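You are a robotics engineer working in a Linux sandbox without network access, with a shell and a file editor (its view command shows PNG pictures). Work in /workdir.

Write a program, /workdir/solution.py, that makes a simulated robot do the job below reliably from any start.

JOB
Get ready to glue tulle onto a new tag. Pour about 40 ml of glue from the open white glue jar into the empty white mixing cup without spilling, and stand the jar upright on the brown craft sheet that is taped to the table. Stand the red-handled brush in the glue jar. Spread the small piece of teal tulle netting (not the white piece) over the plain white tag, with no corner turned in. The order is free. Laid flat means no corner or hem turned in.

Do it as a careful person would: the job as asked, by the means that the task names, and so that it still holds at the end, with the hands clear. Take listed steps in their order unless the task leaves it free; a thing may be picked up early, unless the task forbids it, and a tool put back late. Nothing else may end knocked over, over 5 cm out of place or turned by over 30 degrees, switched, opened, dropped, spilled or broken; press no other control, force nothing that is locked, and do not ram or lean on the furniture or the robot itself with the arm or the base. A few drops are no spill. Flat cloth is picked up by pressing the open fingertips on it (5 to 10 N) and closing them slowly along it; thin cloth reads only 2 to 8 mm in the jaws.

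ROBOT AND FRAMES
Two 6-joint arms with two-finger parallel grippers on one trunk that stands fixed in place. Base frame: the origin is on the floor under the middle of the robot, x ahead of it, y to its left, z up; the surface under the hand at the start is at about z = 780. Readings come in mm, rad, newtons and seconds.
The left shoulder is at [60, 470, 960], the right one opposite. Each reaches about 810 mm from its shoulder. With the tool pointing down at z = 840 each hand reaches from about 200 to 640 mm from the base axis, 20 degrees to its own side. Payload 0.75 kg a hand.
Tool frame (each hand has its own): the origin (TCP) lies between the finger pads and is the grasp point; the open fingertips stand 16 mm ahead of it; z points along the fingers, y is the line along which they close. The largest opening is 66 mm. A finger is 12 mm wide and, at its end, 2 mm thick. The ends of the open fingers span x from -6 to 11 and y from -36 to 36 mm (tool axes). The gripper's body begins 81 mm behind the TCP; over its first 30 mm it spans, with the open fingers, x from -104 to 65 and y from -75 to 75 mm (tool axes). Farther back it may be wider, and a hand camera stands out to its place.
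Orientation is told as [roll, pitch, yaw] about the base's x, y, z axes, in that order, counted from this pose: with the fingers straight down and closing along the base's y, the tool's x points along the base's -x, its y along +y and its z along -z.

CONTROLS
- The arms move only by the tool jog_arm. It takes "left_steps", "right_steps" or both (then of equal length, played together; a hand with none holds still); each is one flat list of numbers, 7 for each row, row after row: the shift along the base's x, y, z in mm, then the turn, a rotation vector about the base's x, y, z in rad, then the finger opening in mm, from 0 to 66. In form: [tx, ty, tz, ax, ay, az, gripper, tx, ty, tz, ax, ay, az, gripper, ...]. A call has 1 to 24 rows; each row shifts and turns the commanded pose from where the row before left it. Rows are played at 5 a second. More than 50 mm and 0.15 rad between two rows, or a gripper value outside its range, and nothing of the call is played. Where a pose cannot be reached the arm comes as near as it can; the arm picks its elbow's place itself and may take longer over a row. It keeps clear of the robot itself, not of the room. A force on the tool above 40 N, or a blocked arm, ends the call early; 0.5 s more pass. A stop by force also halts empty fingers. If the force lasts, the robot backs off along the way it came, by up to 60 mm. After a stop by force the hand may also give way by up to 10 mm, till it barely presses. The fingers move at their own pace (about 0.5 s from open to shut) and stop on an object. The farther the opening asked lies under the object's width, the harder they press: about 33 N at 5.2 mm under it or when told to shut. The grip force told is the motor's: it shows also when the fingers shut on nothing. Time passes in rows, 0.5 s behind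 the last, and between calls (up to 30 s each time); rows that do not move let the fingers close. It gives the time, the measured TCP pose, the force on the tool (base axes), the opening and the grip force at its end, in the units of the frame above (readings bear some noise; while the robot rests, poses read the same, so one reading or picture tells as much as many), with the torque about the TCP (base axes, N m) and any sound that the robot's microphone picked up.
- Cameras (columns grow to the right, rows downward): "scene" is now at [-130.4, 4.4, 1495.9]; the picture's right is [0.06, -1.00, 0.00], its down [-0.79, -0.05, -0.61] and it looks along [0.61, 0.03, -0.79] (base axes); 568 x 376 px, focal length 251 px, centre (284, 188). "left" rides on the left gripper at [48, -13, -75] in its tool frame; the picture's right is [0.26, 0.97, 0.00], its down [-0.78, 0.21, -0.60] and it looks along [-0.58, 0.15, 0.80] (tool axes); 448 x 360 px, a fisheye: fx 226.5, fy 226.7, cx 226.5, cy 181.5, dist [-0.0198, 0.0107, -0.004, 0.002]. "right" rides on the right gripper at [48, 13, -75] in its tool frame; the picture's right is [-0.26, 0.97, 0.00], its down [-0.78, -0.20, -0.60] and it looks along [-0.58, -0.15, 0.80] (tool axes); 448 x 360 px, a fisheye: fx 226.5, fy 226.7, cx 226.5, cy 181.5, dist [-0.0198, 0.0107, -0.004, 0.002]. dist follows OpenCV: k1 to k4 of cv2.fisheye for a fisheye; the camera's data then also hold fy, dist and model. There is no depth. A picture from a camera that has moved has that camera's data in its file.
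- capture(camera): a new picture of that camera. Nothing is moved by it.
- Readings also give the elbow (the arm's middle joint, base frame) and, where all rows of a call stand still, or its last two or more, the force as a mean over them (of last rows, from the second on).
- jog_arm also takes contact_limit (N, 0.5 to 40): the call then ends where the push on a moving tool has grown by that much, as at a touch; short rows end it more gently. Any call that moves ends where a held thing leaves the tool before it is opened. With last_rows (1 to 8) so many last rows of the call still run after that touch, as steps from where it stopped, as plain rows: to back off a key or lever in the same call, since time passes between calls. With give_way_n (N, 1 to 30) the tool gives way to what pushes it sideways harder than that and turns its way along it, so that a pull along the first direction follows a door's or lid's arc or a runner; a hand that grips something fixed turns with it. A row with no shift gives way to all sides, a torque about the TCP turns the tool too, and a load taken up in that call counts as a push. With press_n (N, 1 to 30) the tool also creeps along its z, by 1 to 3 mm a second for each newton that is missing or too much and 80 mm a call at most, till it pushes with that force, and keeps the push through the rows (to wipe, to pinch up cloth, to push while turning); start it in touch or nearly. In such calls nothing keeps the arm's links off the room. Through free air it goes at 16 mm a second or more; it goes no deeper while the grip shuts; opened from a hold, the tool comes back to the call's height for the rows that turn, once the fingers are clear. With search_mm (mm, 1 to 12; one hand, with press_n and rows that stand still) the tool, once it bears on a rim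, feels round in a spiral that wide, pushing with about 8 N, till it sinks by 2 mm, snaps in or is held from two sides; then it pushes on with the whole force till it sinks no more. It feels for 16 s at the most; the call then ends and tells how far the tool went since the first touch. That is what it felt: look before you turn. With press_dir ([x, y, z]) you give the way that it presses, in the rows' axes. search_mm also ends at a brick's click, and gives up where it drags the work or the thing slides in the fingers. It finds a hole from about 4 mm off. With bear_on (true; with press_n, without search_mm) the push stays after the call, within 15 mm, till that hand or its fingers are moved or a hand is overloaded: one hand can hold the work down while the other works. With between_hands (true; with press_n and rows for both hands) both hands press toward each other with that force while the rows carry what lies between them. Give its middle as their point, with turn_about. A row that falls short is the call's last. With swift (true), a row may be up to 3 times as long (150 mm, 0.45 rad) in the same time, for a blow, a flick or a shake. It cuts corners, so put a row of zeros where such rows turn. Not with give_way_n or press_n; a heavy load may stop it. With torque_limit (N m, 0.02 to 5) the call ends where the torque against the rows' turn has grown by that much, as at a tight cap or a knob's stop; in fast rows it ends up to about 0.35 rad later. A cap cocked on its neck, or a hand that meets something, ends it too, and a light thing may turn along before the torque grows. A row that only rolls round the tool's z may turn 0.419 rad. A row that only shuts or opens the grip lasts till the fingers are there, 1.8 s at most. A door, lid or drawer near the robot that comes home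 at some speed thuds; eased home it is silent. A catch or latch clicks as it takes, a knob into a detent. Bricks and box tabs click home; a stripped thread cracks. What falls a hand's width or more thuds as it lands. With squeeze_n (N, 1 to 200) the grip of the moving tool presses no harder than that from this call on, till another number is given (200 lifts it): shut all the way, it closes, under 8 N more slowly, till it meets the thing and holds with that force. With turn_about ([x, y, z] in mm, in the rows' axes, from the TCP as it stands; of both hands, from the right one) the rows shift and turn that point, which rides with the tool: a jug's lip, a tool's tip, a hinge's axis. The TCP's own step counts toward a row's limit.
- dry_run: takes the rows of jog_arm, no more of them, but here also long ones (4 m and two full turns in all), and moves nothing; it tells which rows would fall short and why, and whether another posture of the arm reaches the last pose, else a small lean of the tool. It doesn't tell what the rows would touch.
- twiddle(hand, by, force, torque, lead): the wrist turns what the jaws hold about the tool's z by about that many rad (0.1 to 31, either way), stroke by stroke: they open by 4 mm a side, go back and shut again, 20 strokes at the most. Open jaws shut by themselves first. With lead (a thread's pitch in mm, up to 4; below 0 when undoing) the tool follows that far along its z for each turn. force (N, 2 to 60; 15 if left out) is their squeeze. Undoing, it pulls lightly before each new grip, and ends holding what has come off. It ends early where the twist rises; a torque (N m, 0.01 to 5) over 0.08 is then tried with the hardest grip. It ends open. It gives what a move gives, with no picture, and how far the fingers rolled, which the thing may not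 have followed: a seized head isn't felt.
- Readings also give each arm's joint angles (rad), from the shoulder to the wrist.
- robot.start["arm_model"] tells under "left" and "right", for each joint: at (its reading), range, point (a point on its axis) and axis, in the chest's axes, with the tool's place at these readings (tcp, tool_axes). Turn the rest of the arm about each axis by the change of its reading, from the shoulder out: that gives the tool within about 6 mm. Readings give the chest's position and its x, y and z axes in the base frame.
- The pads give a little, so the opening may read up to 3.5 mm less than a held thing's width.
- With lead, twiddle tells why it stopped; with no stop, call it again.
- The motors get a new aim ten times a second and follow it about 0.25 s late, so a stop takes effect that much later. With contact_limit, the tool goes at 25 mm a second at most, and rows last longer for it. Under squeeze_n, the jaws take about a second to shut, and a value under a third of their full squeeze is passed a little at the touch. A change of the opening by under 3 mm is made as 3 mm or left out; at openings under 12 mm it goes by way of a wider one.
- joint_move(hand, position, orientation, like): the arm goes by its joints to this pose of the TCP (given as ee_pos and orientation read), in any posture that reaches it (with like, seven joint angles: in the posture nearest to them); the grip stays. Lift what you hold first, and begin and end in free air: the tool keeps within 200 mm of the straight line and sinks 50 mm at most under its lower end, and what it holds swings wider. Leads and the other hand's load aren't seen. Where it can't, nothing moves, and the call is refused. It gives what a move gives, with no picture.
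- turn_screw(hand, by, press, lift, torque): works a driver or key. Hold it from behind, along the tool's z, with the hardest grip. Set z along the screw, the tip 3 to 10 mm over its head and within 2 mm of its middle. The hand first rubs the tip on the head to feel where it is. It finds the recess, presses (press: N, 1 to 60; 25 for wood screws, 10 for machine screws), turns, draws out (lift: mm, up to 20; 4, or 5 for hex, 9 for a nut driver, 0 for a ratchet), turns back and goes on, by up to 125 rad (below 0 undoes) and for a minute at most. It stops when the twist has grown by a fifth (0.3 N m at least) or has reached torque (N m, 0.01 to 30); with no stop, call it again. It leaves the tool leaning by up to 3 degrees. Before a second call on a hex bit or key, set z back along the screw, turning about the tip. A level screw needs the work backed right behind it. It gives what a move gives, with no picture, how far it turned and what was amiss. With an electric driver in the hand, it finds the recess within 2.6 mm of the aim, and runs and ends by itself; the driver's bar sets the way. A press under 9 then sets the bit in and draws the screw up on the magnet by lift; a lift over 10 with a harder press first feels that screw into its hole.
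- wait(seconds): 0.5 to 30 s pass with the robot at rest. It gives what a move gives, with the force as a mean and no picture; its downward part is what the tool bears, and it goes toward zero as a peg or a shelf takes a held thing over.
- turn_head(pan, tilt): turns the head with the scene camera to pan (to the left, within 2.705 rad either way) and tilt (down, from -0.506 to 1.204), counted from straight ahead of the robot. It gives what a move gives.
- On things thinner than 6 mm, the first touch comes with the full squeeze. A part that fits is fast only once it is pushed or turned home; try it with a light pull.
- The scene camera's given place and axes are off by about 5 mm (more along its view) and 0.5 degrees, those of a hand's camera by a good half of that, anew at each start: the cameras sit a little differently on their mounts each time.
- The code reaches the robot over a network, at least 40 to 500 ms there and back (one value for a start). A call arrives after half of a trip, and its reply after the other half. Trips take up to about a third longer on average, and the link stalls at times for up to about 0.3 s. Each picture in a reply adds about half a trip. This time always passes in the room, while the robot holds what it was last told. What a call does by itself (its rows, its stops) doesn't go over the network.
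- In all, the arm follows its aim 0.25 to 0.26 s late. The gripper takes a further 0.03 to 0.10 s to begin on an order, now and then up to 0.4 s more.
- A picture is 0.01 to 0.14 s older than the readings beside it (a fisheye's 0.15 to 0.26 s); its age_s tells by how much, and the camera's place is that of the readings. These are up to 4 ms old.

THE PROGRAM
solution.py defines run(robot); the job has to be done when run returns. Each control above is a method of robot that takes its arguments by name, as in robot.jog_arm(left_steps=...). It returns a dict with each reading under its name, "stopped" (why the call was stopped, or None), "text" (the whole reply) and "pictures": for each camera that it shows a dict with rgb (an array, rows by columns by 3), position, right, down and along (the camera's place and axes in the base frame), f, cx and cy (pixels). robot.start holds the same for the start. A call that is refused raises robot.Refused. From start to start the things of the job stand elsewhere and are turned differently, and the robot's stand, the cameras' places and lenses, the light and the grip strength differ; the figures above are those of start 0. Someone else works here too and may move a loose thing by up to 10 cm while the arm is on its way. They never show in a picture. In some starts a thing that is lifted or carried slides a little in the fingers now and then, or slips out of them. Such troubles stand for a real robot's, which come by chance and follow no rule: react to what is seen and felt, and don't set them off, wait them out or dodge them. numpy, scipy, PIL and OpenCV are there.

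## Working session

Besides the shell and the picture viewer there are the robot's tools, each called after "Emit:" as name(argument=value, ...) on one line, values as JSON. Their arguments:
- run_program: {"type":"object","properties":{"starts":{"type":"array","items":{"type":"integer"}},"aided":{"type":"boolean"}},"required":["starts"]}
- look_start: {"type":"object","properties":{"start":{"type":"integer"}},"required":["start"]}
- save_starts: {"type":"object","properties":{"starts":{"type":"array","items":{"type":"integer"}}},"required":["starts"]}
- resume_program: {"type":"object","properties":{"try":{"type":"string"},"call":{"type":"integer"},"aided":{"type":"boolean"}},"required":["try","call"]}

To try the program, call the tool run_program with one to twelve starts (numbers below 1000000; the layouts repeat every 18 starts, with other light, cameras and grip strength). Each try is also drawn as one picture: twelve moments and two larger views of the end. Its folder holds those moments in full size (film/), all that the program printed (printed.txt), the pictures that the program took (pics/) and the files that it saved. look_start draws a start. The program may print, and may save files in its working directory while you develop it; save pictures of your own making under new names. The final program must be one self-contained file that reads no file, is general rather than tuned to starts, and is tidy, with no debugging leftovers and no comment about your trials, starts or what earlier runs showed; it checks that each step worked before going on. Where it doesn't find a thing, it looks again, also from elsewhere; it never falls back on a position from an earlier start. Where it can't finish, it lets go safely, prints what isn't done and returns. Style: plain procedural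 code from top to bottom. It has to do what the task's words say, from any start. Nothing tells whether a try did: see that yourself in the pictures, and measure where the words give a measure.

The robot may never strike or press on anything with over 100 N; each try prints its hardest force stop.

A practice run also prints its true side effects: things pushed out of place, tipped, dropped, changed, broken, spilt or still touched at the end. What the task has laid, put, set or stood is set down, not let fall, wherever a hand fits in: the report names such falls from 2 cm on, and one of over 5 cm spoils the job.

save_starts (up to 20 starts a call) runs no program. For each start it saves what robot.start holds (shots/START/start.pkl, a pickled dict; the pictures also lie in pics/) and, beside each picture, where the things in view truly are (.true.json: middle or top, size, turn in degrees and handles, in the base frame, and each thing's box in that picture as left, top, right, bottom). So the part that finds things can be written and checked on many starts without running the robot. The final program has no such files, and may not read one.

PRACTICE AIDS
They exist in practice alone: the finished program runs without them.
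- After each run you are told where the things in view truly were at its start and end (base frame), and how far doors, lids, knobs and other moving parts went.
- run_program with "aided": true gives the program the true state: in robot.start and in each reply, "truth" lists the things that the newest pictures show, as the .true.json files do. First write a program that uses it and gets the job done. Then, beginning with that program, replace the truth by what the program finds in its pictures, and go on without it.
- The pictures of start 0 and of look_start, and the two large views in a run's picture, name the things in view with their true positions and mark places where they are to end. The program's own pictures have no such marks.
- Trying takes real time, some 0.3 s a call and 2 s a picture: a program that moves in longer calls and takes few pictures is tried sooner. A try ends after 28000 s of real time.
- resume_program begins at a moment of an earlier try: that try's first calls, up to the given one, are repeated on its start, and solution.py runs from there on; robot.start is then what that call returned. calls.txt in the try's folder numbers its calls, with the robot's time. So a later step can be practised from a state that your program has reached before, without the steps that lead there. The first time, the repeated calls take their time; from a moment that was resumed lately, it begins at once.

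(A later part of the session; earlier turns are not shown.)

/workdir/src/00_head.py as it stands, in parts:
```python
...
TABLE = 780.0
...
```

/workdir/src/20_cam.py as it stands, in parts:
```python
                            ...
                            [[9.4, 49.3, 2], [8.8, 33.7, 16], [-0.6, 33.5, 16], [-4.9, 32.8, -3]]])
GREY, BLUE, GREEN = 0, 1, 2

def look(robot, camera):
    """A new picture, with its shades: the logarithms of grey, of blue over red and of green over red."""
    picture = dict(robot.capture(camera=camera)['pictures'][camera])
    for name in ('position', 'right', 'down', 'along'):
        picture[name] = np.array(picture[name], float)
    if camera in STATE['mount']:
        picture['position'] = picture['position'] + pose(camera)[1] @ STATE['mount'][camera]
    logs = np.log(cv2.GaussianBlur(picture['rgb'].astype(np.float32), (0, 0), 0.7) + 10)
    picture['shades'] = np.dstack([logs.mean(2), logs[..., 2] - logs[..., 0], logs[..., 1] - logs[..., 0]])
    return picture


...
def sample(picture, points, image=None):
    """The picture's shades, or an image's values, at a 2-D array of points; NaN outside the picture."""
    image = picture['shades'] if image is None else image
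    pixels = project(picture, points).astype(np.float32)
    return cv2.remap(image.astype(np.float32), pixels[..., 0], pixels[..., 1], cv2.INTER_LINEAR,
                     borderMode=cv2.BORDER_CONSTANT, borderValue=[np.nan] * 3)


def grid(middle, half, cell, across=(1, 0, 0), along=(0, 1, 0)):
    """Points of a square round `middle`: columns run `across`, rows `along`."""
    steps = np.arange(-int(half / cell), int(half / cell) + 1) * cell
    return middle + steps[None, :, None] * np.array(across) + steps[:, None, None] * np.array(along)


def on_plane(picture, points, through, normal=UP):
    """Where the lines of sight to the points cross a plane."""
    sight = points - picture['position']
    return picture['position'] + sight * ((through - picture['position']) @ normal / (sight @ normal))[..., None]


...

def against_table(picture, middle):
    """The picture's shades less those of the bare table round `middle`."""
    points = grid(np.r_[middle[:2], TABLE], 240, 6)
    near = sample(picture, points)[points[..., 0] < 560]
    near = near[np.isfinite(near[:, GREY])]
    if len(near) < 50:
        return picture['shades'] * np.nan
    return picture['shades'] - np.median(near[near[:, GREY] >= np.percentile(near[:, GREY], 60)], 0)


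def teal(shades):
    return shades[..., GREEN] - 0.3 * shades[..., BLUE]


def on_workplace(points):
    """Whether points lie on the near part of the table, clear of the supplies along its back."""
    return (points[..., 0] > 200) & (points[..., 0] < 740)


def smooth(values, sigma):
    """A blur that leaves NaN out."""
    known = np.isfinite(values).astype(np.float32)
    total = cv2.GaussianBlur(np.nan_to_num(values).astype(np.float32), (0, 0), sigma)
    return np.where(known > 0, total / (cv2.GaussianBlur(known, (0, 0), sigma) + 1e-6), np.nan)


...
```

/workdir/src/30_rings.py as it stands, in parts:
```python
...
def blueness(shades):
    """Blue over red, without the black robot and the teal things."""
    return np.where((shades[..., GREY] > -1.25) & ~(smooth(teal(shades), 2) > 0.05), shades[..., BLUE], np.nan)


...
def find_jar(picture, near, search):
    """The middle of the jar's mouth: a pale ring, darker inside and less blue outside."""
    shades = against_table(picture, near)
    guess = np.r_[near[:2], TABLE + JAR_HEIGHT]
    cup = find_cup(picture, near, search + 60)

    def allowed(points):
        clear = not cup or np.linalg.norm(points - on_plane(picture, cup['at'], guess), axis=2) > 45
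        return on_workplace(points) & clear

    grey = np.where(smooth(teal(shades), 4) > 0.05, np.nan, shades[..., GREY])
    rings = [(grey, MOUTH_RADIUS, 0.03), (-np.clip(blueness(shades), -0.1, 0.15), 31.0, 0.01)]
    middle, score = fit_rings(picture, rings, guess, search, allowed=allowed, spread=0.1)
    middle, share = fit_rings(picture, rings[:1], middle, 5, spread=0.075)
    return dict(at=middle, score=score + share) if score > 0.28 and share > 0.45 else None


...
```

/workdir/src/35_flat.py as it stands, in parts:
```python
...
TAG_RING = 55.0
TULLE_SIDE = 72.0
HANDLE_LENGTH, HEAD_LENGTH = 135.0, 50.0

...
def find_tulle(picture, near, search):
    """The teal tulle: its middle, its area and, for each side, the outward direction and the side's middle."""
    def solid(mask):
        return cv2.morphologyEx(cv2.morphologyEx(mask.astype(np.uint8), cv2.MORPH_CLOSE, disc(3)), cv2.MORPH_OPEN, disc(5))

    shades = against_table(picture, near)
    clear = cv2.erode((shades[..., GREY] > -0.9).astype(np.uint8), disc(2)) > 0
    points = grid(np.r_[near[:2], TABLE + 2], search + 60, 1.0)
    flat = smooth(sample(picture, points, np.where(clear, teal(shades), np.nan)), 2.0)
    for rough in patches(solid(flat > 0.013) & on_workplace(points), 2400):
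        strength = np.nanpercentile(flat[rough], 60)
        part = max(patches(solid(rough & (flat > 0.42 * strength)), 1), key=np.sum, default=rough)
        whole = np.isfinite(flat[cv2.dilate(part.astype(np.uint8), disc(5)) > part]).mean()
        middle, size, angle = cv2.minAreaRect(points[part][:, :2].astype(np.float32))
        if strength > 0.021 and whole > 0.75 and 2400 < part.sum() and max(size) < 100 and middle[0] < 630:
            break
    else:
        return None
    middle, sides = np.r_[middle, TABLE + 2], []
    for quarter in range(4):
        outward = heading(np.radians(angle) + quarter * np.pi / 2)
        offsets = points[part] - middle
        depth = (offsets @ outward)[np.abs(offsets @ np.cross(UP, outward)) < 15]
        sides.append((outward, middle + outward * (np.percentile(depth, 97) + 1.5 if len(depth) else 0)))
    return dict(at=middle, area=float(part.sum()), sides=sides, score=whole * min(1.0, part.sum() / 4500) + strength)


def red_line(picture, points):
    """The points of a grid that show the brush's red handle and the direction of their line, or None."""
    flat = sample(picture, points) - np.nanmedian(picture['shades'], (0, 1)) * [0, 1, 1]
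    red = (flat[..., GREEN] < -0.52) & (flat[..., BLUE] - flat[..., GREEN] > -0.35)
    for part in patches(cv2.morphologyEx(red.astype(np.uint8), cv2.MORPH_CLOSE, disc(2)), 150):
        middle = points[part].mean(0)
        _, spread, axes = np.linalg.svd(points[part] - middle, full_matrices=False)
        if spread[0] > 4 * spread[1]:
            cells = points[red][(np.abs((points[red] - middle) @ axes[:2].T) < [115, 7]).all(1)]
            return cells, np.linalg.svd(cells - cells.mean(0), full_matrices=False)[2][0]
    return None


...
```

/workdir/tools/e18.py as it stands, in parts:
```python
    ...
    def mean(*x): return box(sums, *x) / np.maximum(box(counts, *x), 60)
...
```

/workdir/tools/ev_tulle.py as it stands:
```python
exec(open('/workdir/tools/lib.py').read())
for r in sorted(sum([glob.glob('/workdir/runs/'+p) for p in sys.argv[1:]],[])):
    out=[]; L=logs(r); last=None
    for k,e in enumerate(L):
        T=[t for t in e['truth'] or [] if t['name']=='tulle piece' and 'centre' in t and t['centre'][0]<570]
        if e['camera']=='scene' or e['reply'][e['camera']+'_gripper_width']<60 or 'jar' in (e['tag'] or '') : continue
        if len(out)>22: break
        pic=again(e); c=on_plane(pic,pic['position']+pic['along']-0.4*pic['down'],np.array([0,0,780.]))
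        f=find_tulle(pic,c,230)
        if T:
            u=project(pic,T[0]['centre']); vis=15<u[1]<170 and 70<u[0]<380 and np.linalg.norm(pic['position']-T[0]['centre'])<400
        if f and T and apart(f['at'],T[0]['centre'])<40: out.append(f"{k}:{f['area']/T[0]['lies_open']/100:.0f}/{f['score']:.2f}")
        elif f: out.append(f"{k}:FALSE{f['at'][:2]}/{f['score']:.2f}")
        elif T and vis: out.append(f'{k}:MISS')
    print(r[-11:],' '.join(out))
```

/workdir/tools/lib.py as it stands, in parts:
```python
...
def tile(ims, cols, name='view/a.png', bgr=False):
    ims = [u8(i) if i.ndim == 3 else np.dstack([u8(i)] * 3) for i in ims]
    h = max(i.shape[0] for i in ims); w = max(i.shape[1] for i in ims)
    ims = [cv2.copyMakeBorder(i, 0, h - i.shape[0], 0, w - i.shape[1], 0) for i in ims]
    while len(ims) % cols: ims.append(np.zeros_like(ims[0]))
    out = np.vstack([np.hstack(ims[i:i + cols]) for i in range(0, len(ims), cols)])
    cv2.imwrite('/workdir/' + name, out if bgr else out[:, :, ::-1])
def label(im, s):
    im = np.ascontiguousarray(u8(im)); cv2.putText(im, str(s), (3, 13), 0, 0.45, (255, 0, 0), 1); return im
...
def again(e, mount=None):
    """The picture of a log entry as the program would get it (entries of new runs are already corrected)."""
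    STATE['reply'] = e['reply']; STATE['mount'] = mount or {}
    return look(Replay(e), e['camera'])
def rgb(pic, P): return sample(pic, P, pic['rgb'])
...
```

View /workdir/view/a.png

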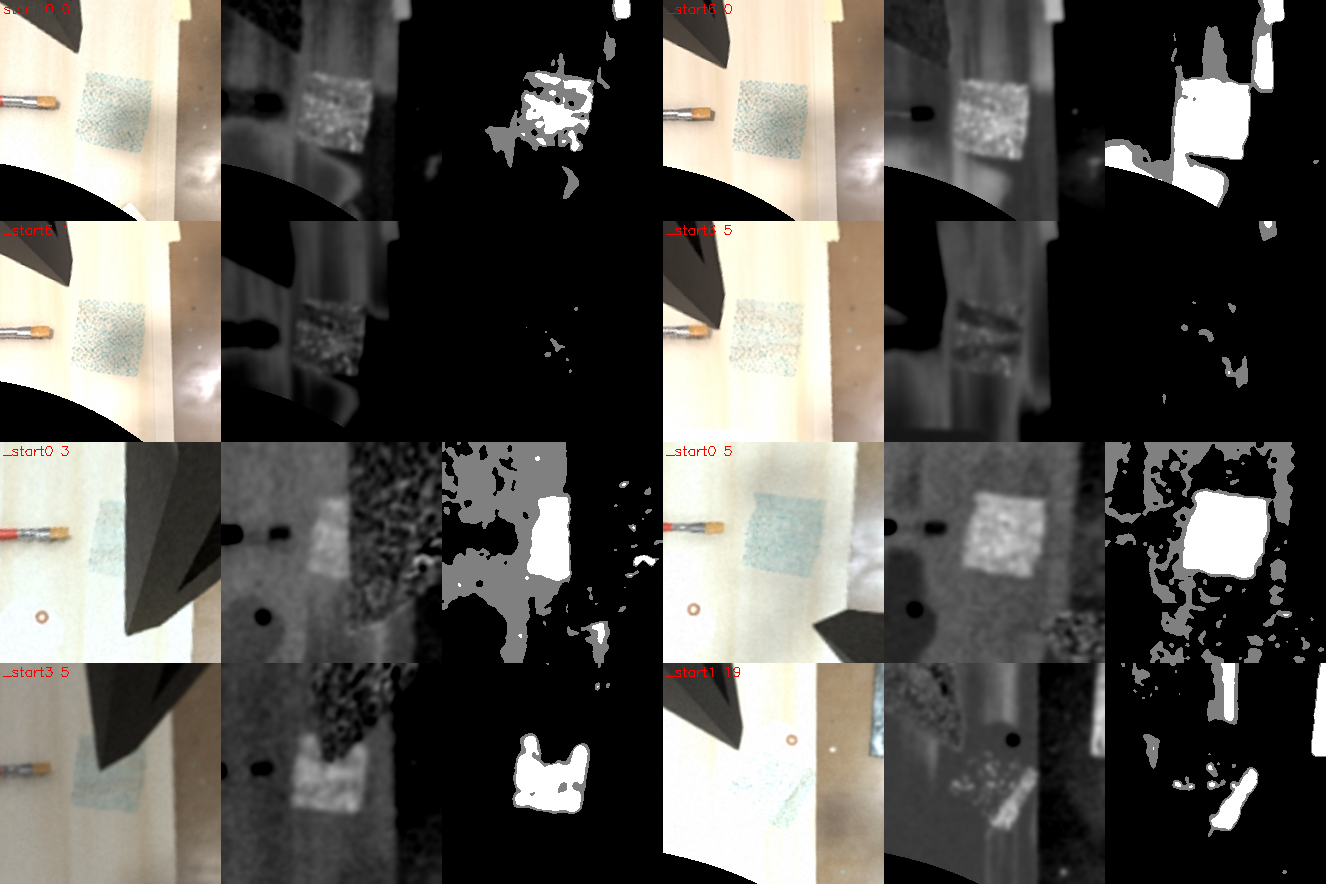

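```bash
cd /workdir && cat > /tmp/t8.py <<'E'
exec(open('/workdir/tools/lib.py').read())
def teal2(picture, middle):
    logs = np.log(picture['rgb'].astype(np.float32) + 10)
    tint = logs[..., 1] - 0.7 * logs[..., 0] - 0.3 * logs[..., 2]
    top = picture['rgb'].max(2)
    clipped = top > 250
    points = grid(np.r_[middle[:2], TABLE], 240, 4)
    near = sample(picture, points, np.dstack([top, tint, tint]))[points[..., 0] < 560]
    near = near[np.isfinite(near[:, 0])]
    level = min(np.percentile(near[:, 0], 85), 245)
    ref = np.median(near[(near[:, 0] > 0.8 * level) & (near[:, 0] < 245), 1])
    return np.where(clipped, 0, tint - ref)
ims=[]
for r,k in [('021_start10',0),('021_start6',0),('021_start6',1),('021_start6',5),('020_start0',3),('020_start0',5),('020_start3',17),('020_start1',19),('020_start1',12),('018_start23',4)]:
    L=logs('runs/'+r); e=L[k]; pic=again(e); c=np.array([t for t in e['truth'] if t['name']=='tulle piece' and 'centre' in t and t['centre'][0]<570][0]['centre'])
    n=on_plane(pic,pic['position']+pic['along']-0.4*pic['down'],np.array([0,0,780.]))
    P=grid(c,110,1.0); f=smooth(sample(pic,P,teal2(pic,n)),2)
    g=pic['shades'][...,GREY]; hp=g-smooth(g,1.5); tex=np.exp(smooth(np.log(np.abs(hp)+0.002),3.0))
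    ims+=[label(rgb(pic,P),f'{r[-7:]} {k}'),f*2000+60,(f>0.013)*128+(f>0.025)*127,sample(pic,P,tex)*12000]
tile(ims,8)
E
python3 /tmp/t8.py
```

```text
(no output)
```

View /workdir/view/a.png

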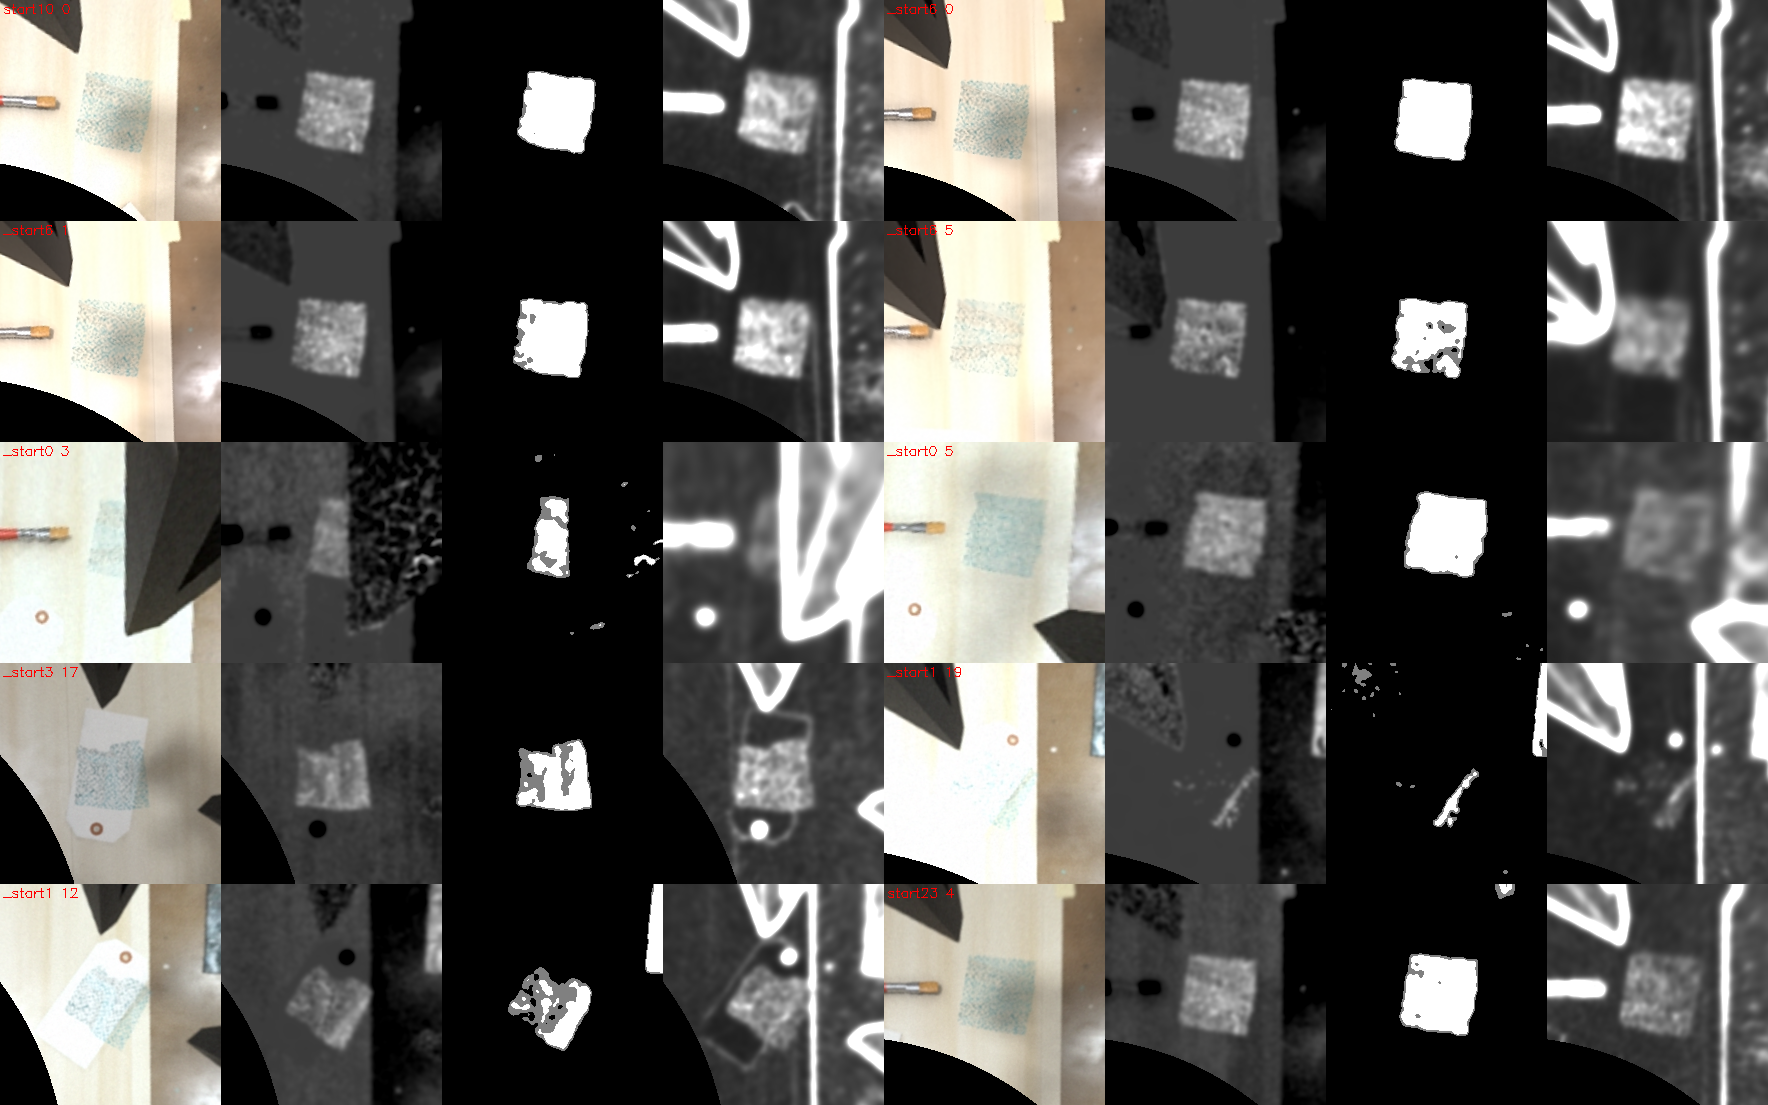

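```bash
cd /workdir && python3 - <<'E'
def sub(p, *pairs):
    s=open(p).read()
    for a,b in zip(pairs[::2],pairs[1::2]):
        assert a in s, (p,a)
        s=s.replace(a,b)
    open(p,'w').write(s)
def cut(p,a,b,new):
    s=open(p).read(); i=s.index(a); j=s.index(b,i) if b else len(s); open(p,'w').write(s[:i]+new+s[j:])
open('tools/ed.py','w').write('''def sub(p, *pairs):
    p='/workdir/src/'+p; s=open(p).read()
    for a,b in zip(pairs[::2],pairs[1::2]):
        assert a in s, (p,a)
        s=s.replace(a,b)
    open(p,'w').write(s)
def cut(p,a,b,new):
    p='/workdir/src/'+p; s=open(p).read(); i=s.index(a); j=s.index(b,i+1) if b else len(s); open(p,'w').write(s[:i]+new+s[j:])
''')
exec(open('tools/ed.py').read())
sub('20_cam.py','GREY, BLUE, GREEN = 0, 1, 2','GREY, BLUE, GREEN, TEAL = 0, 1, 2, 3',
 '''    """A new picture, with its shades: the logarithms of grey, of blue over red and of green over red."""''',
 '''    """A new picture, with its shades: the logarithms of grey, of blue over red, of green over red and of teal."""''',
 '''    logs = np.log(cv2.GaussianBlur(picture['rgb'].astype(np.float32), (0, 0), 0.7) + 10)
    picture['shades'] = np.dstack([logs.mean(2), logs[..., 2] - logs[..., 0], logs[..., 1] - logs[..., 0]])
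''','''    logs = np.log(cv2.GaussianBlur(picture['rgb'].astype(np.float32), (0, 0), 0.7) + 10)
    teal = np.log(picture['rgb'].astype(np.float32) + 10) @ np.float32([-0.7, 1.0, -0.3])
    picture['shades'] = np.dstack([logs.mean(2), logs[..., 2] - logs[..., 0], logs[..., 1] - logs[..., 0], teal])
''','borderValue=[np.nan] * 3','borderValue=[np.nan] * 4')
cut('20_cam.py','def against_table','def on_workplace','''def against_table(picture, middle):
    """The picture's shades less those of the bare table round `middle`; what is overexposed counts as not teal."""
    points, brightest = grid(np.r_[middle[:2], TABLE], 240, 4), picture['rgb'].max(2)
    seen = np.isfinite(sample(picture, points, brightest)) & (points[..., 0] < 560)
    if seen.sum() < 100:
        return picture['shades'] * np.nan
    near, level = sample(picture, points)[seen], sample(picture, points, brightest)[seen]
    table = np.median(near[near[:, GREY] >= np.percentile(near[:, GREY], 60)], 0)
    exposed = (level < 245) & (level > 0.8 * min(np.percentile(level, 85), 245))
    if exposed.any():
        table[TEAL] = np.median(near[exposed, TEAL])
    shades = picture['shades'] - table
    shades[brightest > 250, TEAL] = 0
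    return shades


''')
sub('30_rings.py','smooth(teal(shades), 2)','smooth(shades[..., TEAL], 2)','smooth(teal(shades), 4)','smooth(shades[..., TEAL], 4)')
sub('35_flat.py','np.where(clear, teal(shades), np.nan)','np.where(clear, shades[..., TEAL], np.nan)','flat > 0.013','flat > 0.011','strength > 0.021','strength > 0.018','TULLE_SIDE = 72.0\n','',"* [0, 1, 1]","* [0, 1, 1, 0]")
sub('50_tulle.py','teal(shades)','shades[..., TEAL]')
E
python3 tools/ev_tulle.py '020_*' '018_*' '021_*'
```

```text
018_start20 3:59/1.04 4:49/1.05 5:33/0.59 6:MISS
018_start21 3:47/1.03 4:52/1.04 5:MISS
018_start22 2:53/0.90 3:58/1.03 4:55/1.04 5:MISS
018_start23 3:52/1.03 4:53/1.04 5:MISS 6:54/1.04
018_start26 3:56/1.03 4:51/1.05 5:MISS
018_start27 3:56/1.03 4:51/1.04 5:MISS
018_start29 3:56/1.04 4:51/1.04 5:MISS
018_start33 2:55/1.03 3:54/1.04 4:55/1.05 5:MISS 6:MISS 7:55/1.04
018_start34 2:51/1.00 3:43/0.99 4:50/1.04 5:MISS 6:52/1.04
018_start35 3:47/1.03 4:49/1.05 5:48/0.82 6:MISS 7:45/1.04
/020_start0 3:MISS 4:45/0.78 5:57/1.04 6:57/1.04 65:48/0.63 129:50/0.69 130:58/0.80 133:50/0.58 136:MISS 139:MISS
/020_start1 3:48/1.04 5:50/1.04 6:49/1.04 12:52/1.02 13:MISS 14:41/0.82 15:MISS 16:MISS 17:MISS 18:MISS 19:MISS 20:53/1.03 21:53/1.03 27:MISS 28:45/0.80 29:45/0.80 30:MISS 31:MISS 32:MISS 36:41/0.72 37:38/0.68 47:33/0.59 48:MISS
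/020_start3 5:MISS 8:52/1.04 9:50/1.04 11:53/1.04 17:51/1.03 18:51/1.03 76:55/1.03 78:52/1.03 79:53/1.03 87:54/1.03 89:53/1.03 90:54/1.03 98:55/1.03 100:52/1.03 101:53/1.03
/020_start4 5:53/1.04 6:55/1.05 18:53/1.03 24:FALSE[ 601.  -313.9]/0.61 35:FALSE[ 598.8 -311.1]/0.61 36:FALSE[ 601.1 -315.5]/0.60 49:FALSE[ 600.3 -315.5]/0.61 62:FALSE[ 599.9 -312.6]/0.61 102:64/1.02 103:59/1.03 104:53/1.03 105:51/1.04 113:62/1.02 114:53/1.02 115:53/1.03 116:52/1.04 124:62/1.03 125:60/1.02 126:53/1.03 127:51/1.04
/021_start0 0:57/1.04 1:57/1.04 13:57/1.04
/021_start1 0:48/1.04 1:49/1.05
021_start10 0:50/1.05 1:50/1.05
021_start13 0:54/1.05 1:54/1.05 13:54/1.05
/021_start4 0:58/1.05 1:55/1.05
/021_start5 0:53/1.05 1:53/1.05 10:53/1.05
/021_start6 0:53/1.05 1:49/1.04 2:51/1.05 3:53/1.04 5:49/1.03 6:49/0.89 7:51/1.05
/021_start7 0:50/1.04 1:52/1.05 7:50/1.05
/021_start8 0:53/1.05 1:52/1.05
/021_start9 0:52/1.05 1:52/1.05 11:51/1.05
```

```bash
cd /workdir && cat build.sh && wc -l src/* && cat src/00_head.py src/10_arm.py
```

```text
#!/bin/bash
# ./build.sh final -> clean solution.py ; ./build.sh [extra.py] -> with logging
cd /workdir
if [ "$1" = final ]; then cat src/[0-9]*.py | grep -v '# DEV$' > solution.py; else cat src/[0-9]*.py src/dev.py $1 > solution.py; fi
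python3 -m py_compile solution.py
   21 src/00_head.py
  252 src/10_arm.py
  113 src/20_cam.py
  153 src/30_rings.py
  124 src/35_flat.py
   68 src/40_search.py
  164 src/50_tulle.py
  150 src/60_jar.py
  152 src/70_brush.py
   35 src/90_run.py
   56 src/dev.py
 1288 total
"""Pour 40 ml of glue, stand the jar on the craft sheet with the brush in it, spread the tulle on the tag."""
from itertools import product

import cv2
import numpy as np
from scipy.ndimage import gaussian_filter1d
from scipy.optimize import least_squares
from scipy.spatial.transform import Rotation

TABLE = 780.0
JAR_HEIGHT, CRUST_RADIUS, MOUTH_RADIUS = 85.0, 24.0, 22.5
CUP_HEIGHT, CUP_RADIUS = 51.0, 39.0
CUP_DEPTH, CUP_FLOOR, CUP_FLARE = 49.0, 27.0, 0.22
UP = np.array([0.0, 0.0, 1.0])
STATE = {}


class Unfinished(Exception):
    """A step that went wrong; its text says how."""


# ---------------------------------------------------------------- arm geometry

SHOULDER = {'left': np.array([60.0, 470.0, 960.0]), 'right': np.array([60.0, -470.0, 960.0])}
JOINT_SIGN = {'left': np.array([-1, 1, 1, -1, 1, -1]), 'right': np.ones(6)}
UPPER_ARM, FOREARM, HAND = 305.9, 300.0, 199.8
ELBOW_OFFSET = np.arctan2(60.0, 300.0)
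JOINT_LOW = np.array([-3.054, -1.815, 0.035, -3.054, -1.833, -3.054])
JOINT_HIGH = np.array([3.054, 1.222, 3.107, 3.054, 2.199, 3.054])
JOINT_LAG = np.array([0.002, 0.012, 0.007, 0.001, 0.003, 0.003])
FINGERS_DOWN = np.diag([-1.0, 1.0, -1.0])
FINGERTIPS = np.array([4.0, 0.0, 16.0])
HAND_BALLS = np.array([[52, -13, -85, 32], [0, 25, -40, 22], [0, -25, -40, 22], [0, 45, -112, 34], [0, -45, -112, 34],
                       [-70, 0, -112, 38], [35, 0, -135, 35]], float)


def rx(a):
    return np.array([[1, 0, 0], [0, np.cos(a), -np.sin(a)], [0, np.sin(a), np.cos(a)]])


def ry(a):
    return np.array([[np.cos(a), 0, np.sin(a)], [0, 1, 0], [-np.sin(a), 0, np.cos(a)]])


def rz(a):
    return np.array([[np.cos(a), -np.sin(a), 0], [np.sin(a), np.cos(a), 0], [0, 0, 1]])


def turn(vector):
    return Rotation.from_rotvec(vector).as_matrix()


def turn_of(matrix):
    return Rotation.from_matrix(matrix).as_rotvec()


def unit(v):
    return np.asarray(v, float) / np.linalg.norm(v)


def heading(angle):
    return np.array([np.cos(angle), np.sin(angle), 0.0])


def angle_of(direction):
    return np.arctan2(direction[1], direction[0])


def apart(a, b):
    """Level distance between two points."""
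    return np.hypot(a[0] - b[0], a[1] - b[1])


def bearing(hand, point):
    """Direction of a point as seen from the shoulder."""
    return angle_of(point[:2] - SHOULDER[hand][:2])


def attitude(azimuth, lean, roll=0.0):
    """Tool axes with the fingers leaning from the vertical toward an azimuth."""
    return rz(azimuth) @ ry(-lean) @ FINGERS_DOWN @ rz(roll)


def tipped(azimuth, lean):
    """The turn that leans fingers from the vertical toward an azimuth."""
    return turn(heading(azimuth - np.pi / 2) * lean)


def forward(hand, q):
    waist = rz(q[0])
    elbow = SHOULDER[hand] + UPPER_ARM * (waist @ ry(q[1] + ELBOW_OFFSET))[:, 2]
    forearm = waist @ ry(q[1] + q[2] - np.pi / 2)
    axes = forearm @ rx(q[3]) @ ry(q[4]) @ rx(q[5]) @ ry(np.pi / 2)
    return elbow + FOREARM * forearm[:, 0] + HAND * axes[:, 2], axes


def inverse(hand, position, axes, near=0.0):
    """Joint angles for a pose (the wrist posture nearest to `near`), or None out of reach."""
    wrist = position - HAND * axes[:, 2] - SHOULDER[hand]
    span = np.linalg.norm(wrist)
    if not 60 < span < UPPER_ARM + FOREARM - 1:
        return None
    waist = np.arctan2(wrist[1], wrist[0])
    shoulder = (np.arctan2(np.hypot(wrist[0], wrist[1]), wrist[2]) - ELBOW_OFFSET
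                - np.arccos((UPPER_ARM ** 2 + span ** 2 - FOREARM ** 2) / (2 * UPPER_ARM * span)))
    elbow = ELBOW_OFFSET + np.arccos((span ** 2 - UPPER_ARM ** 2 - FOREARM ** 2) / (2 * UPPER_ARM * FOREARM))
    w = (rz(waist) @ ry(shoulder + elbow - np.pi / 2)).T @ axes @ ry(-np.pi / 2)
    postures = [np.array([waist, shoulder, elbow, np.arctan2(s * w[1, 0], -s * w[2, 0]),
                          s * np.arccos(np.clip(w[0, 0], -1, 1)), np.arctan2(s * w[0, 1], s * w[0, 2])])
                for s in (1, -1)]
    return min(postures, key=lambda q: np.abs(q - near).sum())


def in_reach(hand, position, axes):
    """Whether the arm takes a pose with some room to spare."""
    q = inverse(hand, position, axes)
    return (q is not None and np.linalg.norm(position - HAND * axes[:, 2] - SHOULDER[hand]) < 590
            and (q > JOINT_LOW + 0.07).all() and (q < JOINT_HIGH - 0.07).all())


def pulled_in(hand, position, axes):
    """The pose, shifted toward the shoulder if the arm is too short for it."""
    wrist = position - HAND * axes[:, 2] - SHOULDER[hand]
    most = np.sqrt(max(600.0 ** 2 - wrist[2] ** 2, 1.0))
    return position - wrist * [1, 1, 0] * max(0.0, 1 - most / np.hypot(wrist[0], wrist[1])), axes


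def clearance(position, axes, others=('jar', 'cup')):
    """The least gap between the hand's bulk and the table or the standing things."""
    middles, radii = position + HAND_BALLS[:, :3] @ axes.T, HAND_BALLS[:, 3]
    gaps = [middles[:, 2] - radii - TABLE + 15]
    for name, radius, height in (('jar', 34.0, JAR_HEIGHT), ('cup', CUP_RADIUS, CUP_HEIGHT)):
        if name in others and name in STATE['seen']:
            aside = np.linalg.norm((middles - STATE['seen'][name]['at'])[:, :2], axis=1) - radius
            gaps.append(np.hypot(np.maximum(aside, 0), np.maximum(middles[:, 2] - TABLE - height, 0)) - radii)
    return np.min(gaps)


def line(start, end, step=24.0, twist=0.09):
    """Poses along the straight way between two poses, without the first."""
    shift, rotation = end[0] - start[0], turn_of(end[1] @ start[1].T)
    count = max(1, int(np.ceil(max(np.linalg.norm(shift) / step, np.linalg.norm(rotation) / twist))))
    return [(start[0] + shift * f, turn(rotation * f) @ start[1]) for f in np.arange(1, count + 1) / count]


# ---------------------------------------------------------------- moving

SAFE_HEIGHT = 945.0
PARKED = {'left': np.array([300.0, 560.0, 1080.0]), 'right': np.array([300.0, -480.0, 1050.0])}


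def reading(name):
    return np.array(STATE['reply'][name], float)


def pose(hand):
    return reading(hand + '_ee_pos'), Rotation.from_euler('xyz', reading(hand + '_orientation')).as_matrix() @ FINGERS_DOWN


def opening(hand):
    return float(reading(hand + '_gripper_width'))


def joints(hand):
    measured = np.delete(reading(hand + '_joint angles'), 2) * JOINT_SIGN[hand]
    exact = inverse(hand, *pose(hand), near=measured)
    return measured if exact is None or np.abs(exact - measured).max() > 0.03 else exact


def jog(robot, hand, rows):
    """Play rows of shift and turn with the present grip; returns why they stopped, or None."""
    for first in range(0, len(rows), 24):
        steps = [float(v) for row in rows[first:first + 24] for v in (*row, STATE['grip'][hand])]
        STATE['reply'] = robot.jog_arm(**{hand + '_steps': steps})
        if STATE['reply']['stopped']: note('STOPPED', hand, STATE['reply']['stopped'], opening(hand))  # DEV
        load = STATE['load'].get(hand)
        if load and opening(hand) < load['least']:
            del STATE['load'][hand]
            raise Unfinished(f"the {load['name']} slipped out of the fingers")
        if STATE['reply']['stopped']:
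            break
    return STATE['reply']['stopped']


def follow(robot, hand, poses):
    """Go through poses, leading each joint by the lag that its friction causes. A stopped move is taken up again twice."""
    for _ in range(3):
        q, lag = joints(hand), STATE['lag'][hand]
        last, turning, rows = forward(hand, q + lag), q, []
        for aim in poses:
            q = inverse(hand, *pulled_in(hand, *aim), near=q)
            if q is None:
                raise Unfinished('a pose is out of reach')
            moving = np.abs(q - turning) > 0.002
            lag = np.where(moving, np.sign(q - turning) * JOINT_LAG, lag)
            turning = np.where(moving, q, turning)
            for row_end in line(last, forward(hand, q + lag), 48.0, 0.145):
                rows.append(np.r_[row_end[0] - last[0], turn_of(row_end[1] @ last[1].T)])
                last = row_end
        STATE['lag'][hand] = lag
        if not jog(robot, hand, rows):
            return
        STATE['lag'][hand], now = np.zeros(6), pose(hand)
        nearest = int(np.argmin([len(line(now, aim, 2.0, 0.01)) for aim in poses]))
        poses = line(now, poses[nearest], 10.0, 0.05) + poses[nearest + 1:]
    raise Unfinished(f"the {hand} arm was stopped: {STATE['reply']['stopped']}")


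def move(robot, hand, position, axes, step=20.0, within=None):
    """Go straight to a pose; with `within` (mm), correct until the readings are that near."""
    follow(robot, hand, line(pose(hand), (position, axes), step))
    for _ in range(4 if within else 0):
        now = pose(hand)
        if np.linalg.norm(now[0] - position) < within and np.linalg.norm(turn_of(now[1] @ axes.T)) < 0.02:
            break
        follow(robot, hand, line(now, (position, axes)))


def travel(robot, hand, position, axes, step=36.0, floor=SAFE_HEIGHT):
    """Rise over everything on the table, swing the joints round to a pose and sink to it, easing in and out."""
    def raised(place, tool):
        return pulled_in(hand, np.r_[place[:2], max(place[2], floor)], tool)

    start = pose(hand)
    first, last = inverse(hand, *raised(*start), near=joints(hand)), inverse(hand, *raised(position, axes))
    if first is None or last is None:
        raise Unfinished('a pose is out of reach')
    count = 2 + int(np.abs(last - first).max() / 0.15)
    corners = [start] + [raised(*forward(hand, q)) for q in np.linspace(first, last, count)] + [(position, axes)]
    fine = [p for a, b in zip(corners, corners[1:]) for p in line(a, b, step / 8, step / 2100)]
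    times = np.linspace(0, 1, 3 + int(len(fine) / 8 * 1.4))[1:]
    follow(robot, hand, [fine[int(round(t * t * (3 - 2 * t) * (len(fine) - 1)))] for t in times])


def touch_down(robot, hand, position, axes, press):
    """Sink toward a pose in which something touches, till the soft joints have given way by `press` mm."""
    aim = position - min(press - 3, 3) * UP
    follow(robot, hand, line(pose(hand), (aim, axes), 3.0) + [(aim, axes)])
    while (short := pose(hand)[0][2] - aim[2]) < press - 1.5:
        note('  touch', aim[2] - position[2], short, reading(hand + '_contact_force'))  # DEV
        if aim[2] < position[2] - press - 20:
            raise Unfinished('the table was not felt where it should be')
        deeper = press - max(short, 0.0)
        aim = aim - deeper * UP
        jog(robot, hand, [np.r_[0, 0, -deeper / 2, 0, 0, 0]] * 2 + [np.zeros(6)])
    note('  touched', aim[2] - position[2], short, reading(hand + '_contact_force'))  # DEV
    q = joints(hand)
    STATE['lag'][hand] = STATE['lag'][hand] + inverse(hand, *pulled_in(hand, aim, axes), near=q) - q


def work_fingers(robot, hand, widths):
    """Take the fingers through these openings, one in each row, with the arm still."""
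    STATE['grip'][hand] = float(widths[-1])
    STATE['reply'] = robot.jog_arm(**{hand + '_steps': [float(v) for w in widths for v in (0, 0, 0, 0, 0, 0, w)]})


def hold(hand, name, least):
    """Note what the fingers have shut on, and where; from now on an opening under `least` means that it is lost."""
    if opening(hand) < least:
        raise Unfinished(f'the fingers missed the {name}')
    STATE['load'][hand] = dict(name=name, least=least, taken=pose(hand))


def release(robot, hand, widths):
    STATE['load'].pop(hand, None)
    work_fingers(robot, hand, widths)


def park(robot, hand):
    if np.linalg.norm(pose(hand)[0] - PARKED[hand]) > 40:
        travel(robot, hand, PARKED[hand], attitude(0, 0), floor=1000.0)
```

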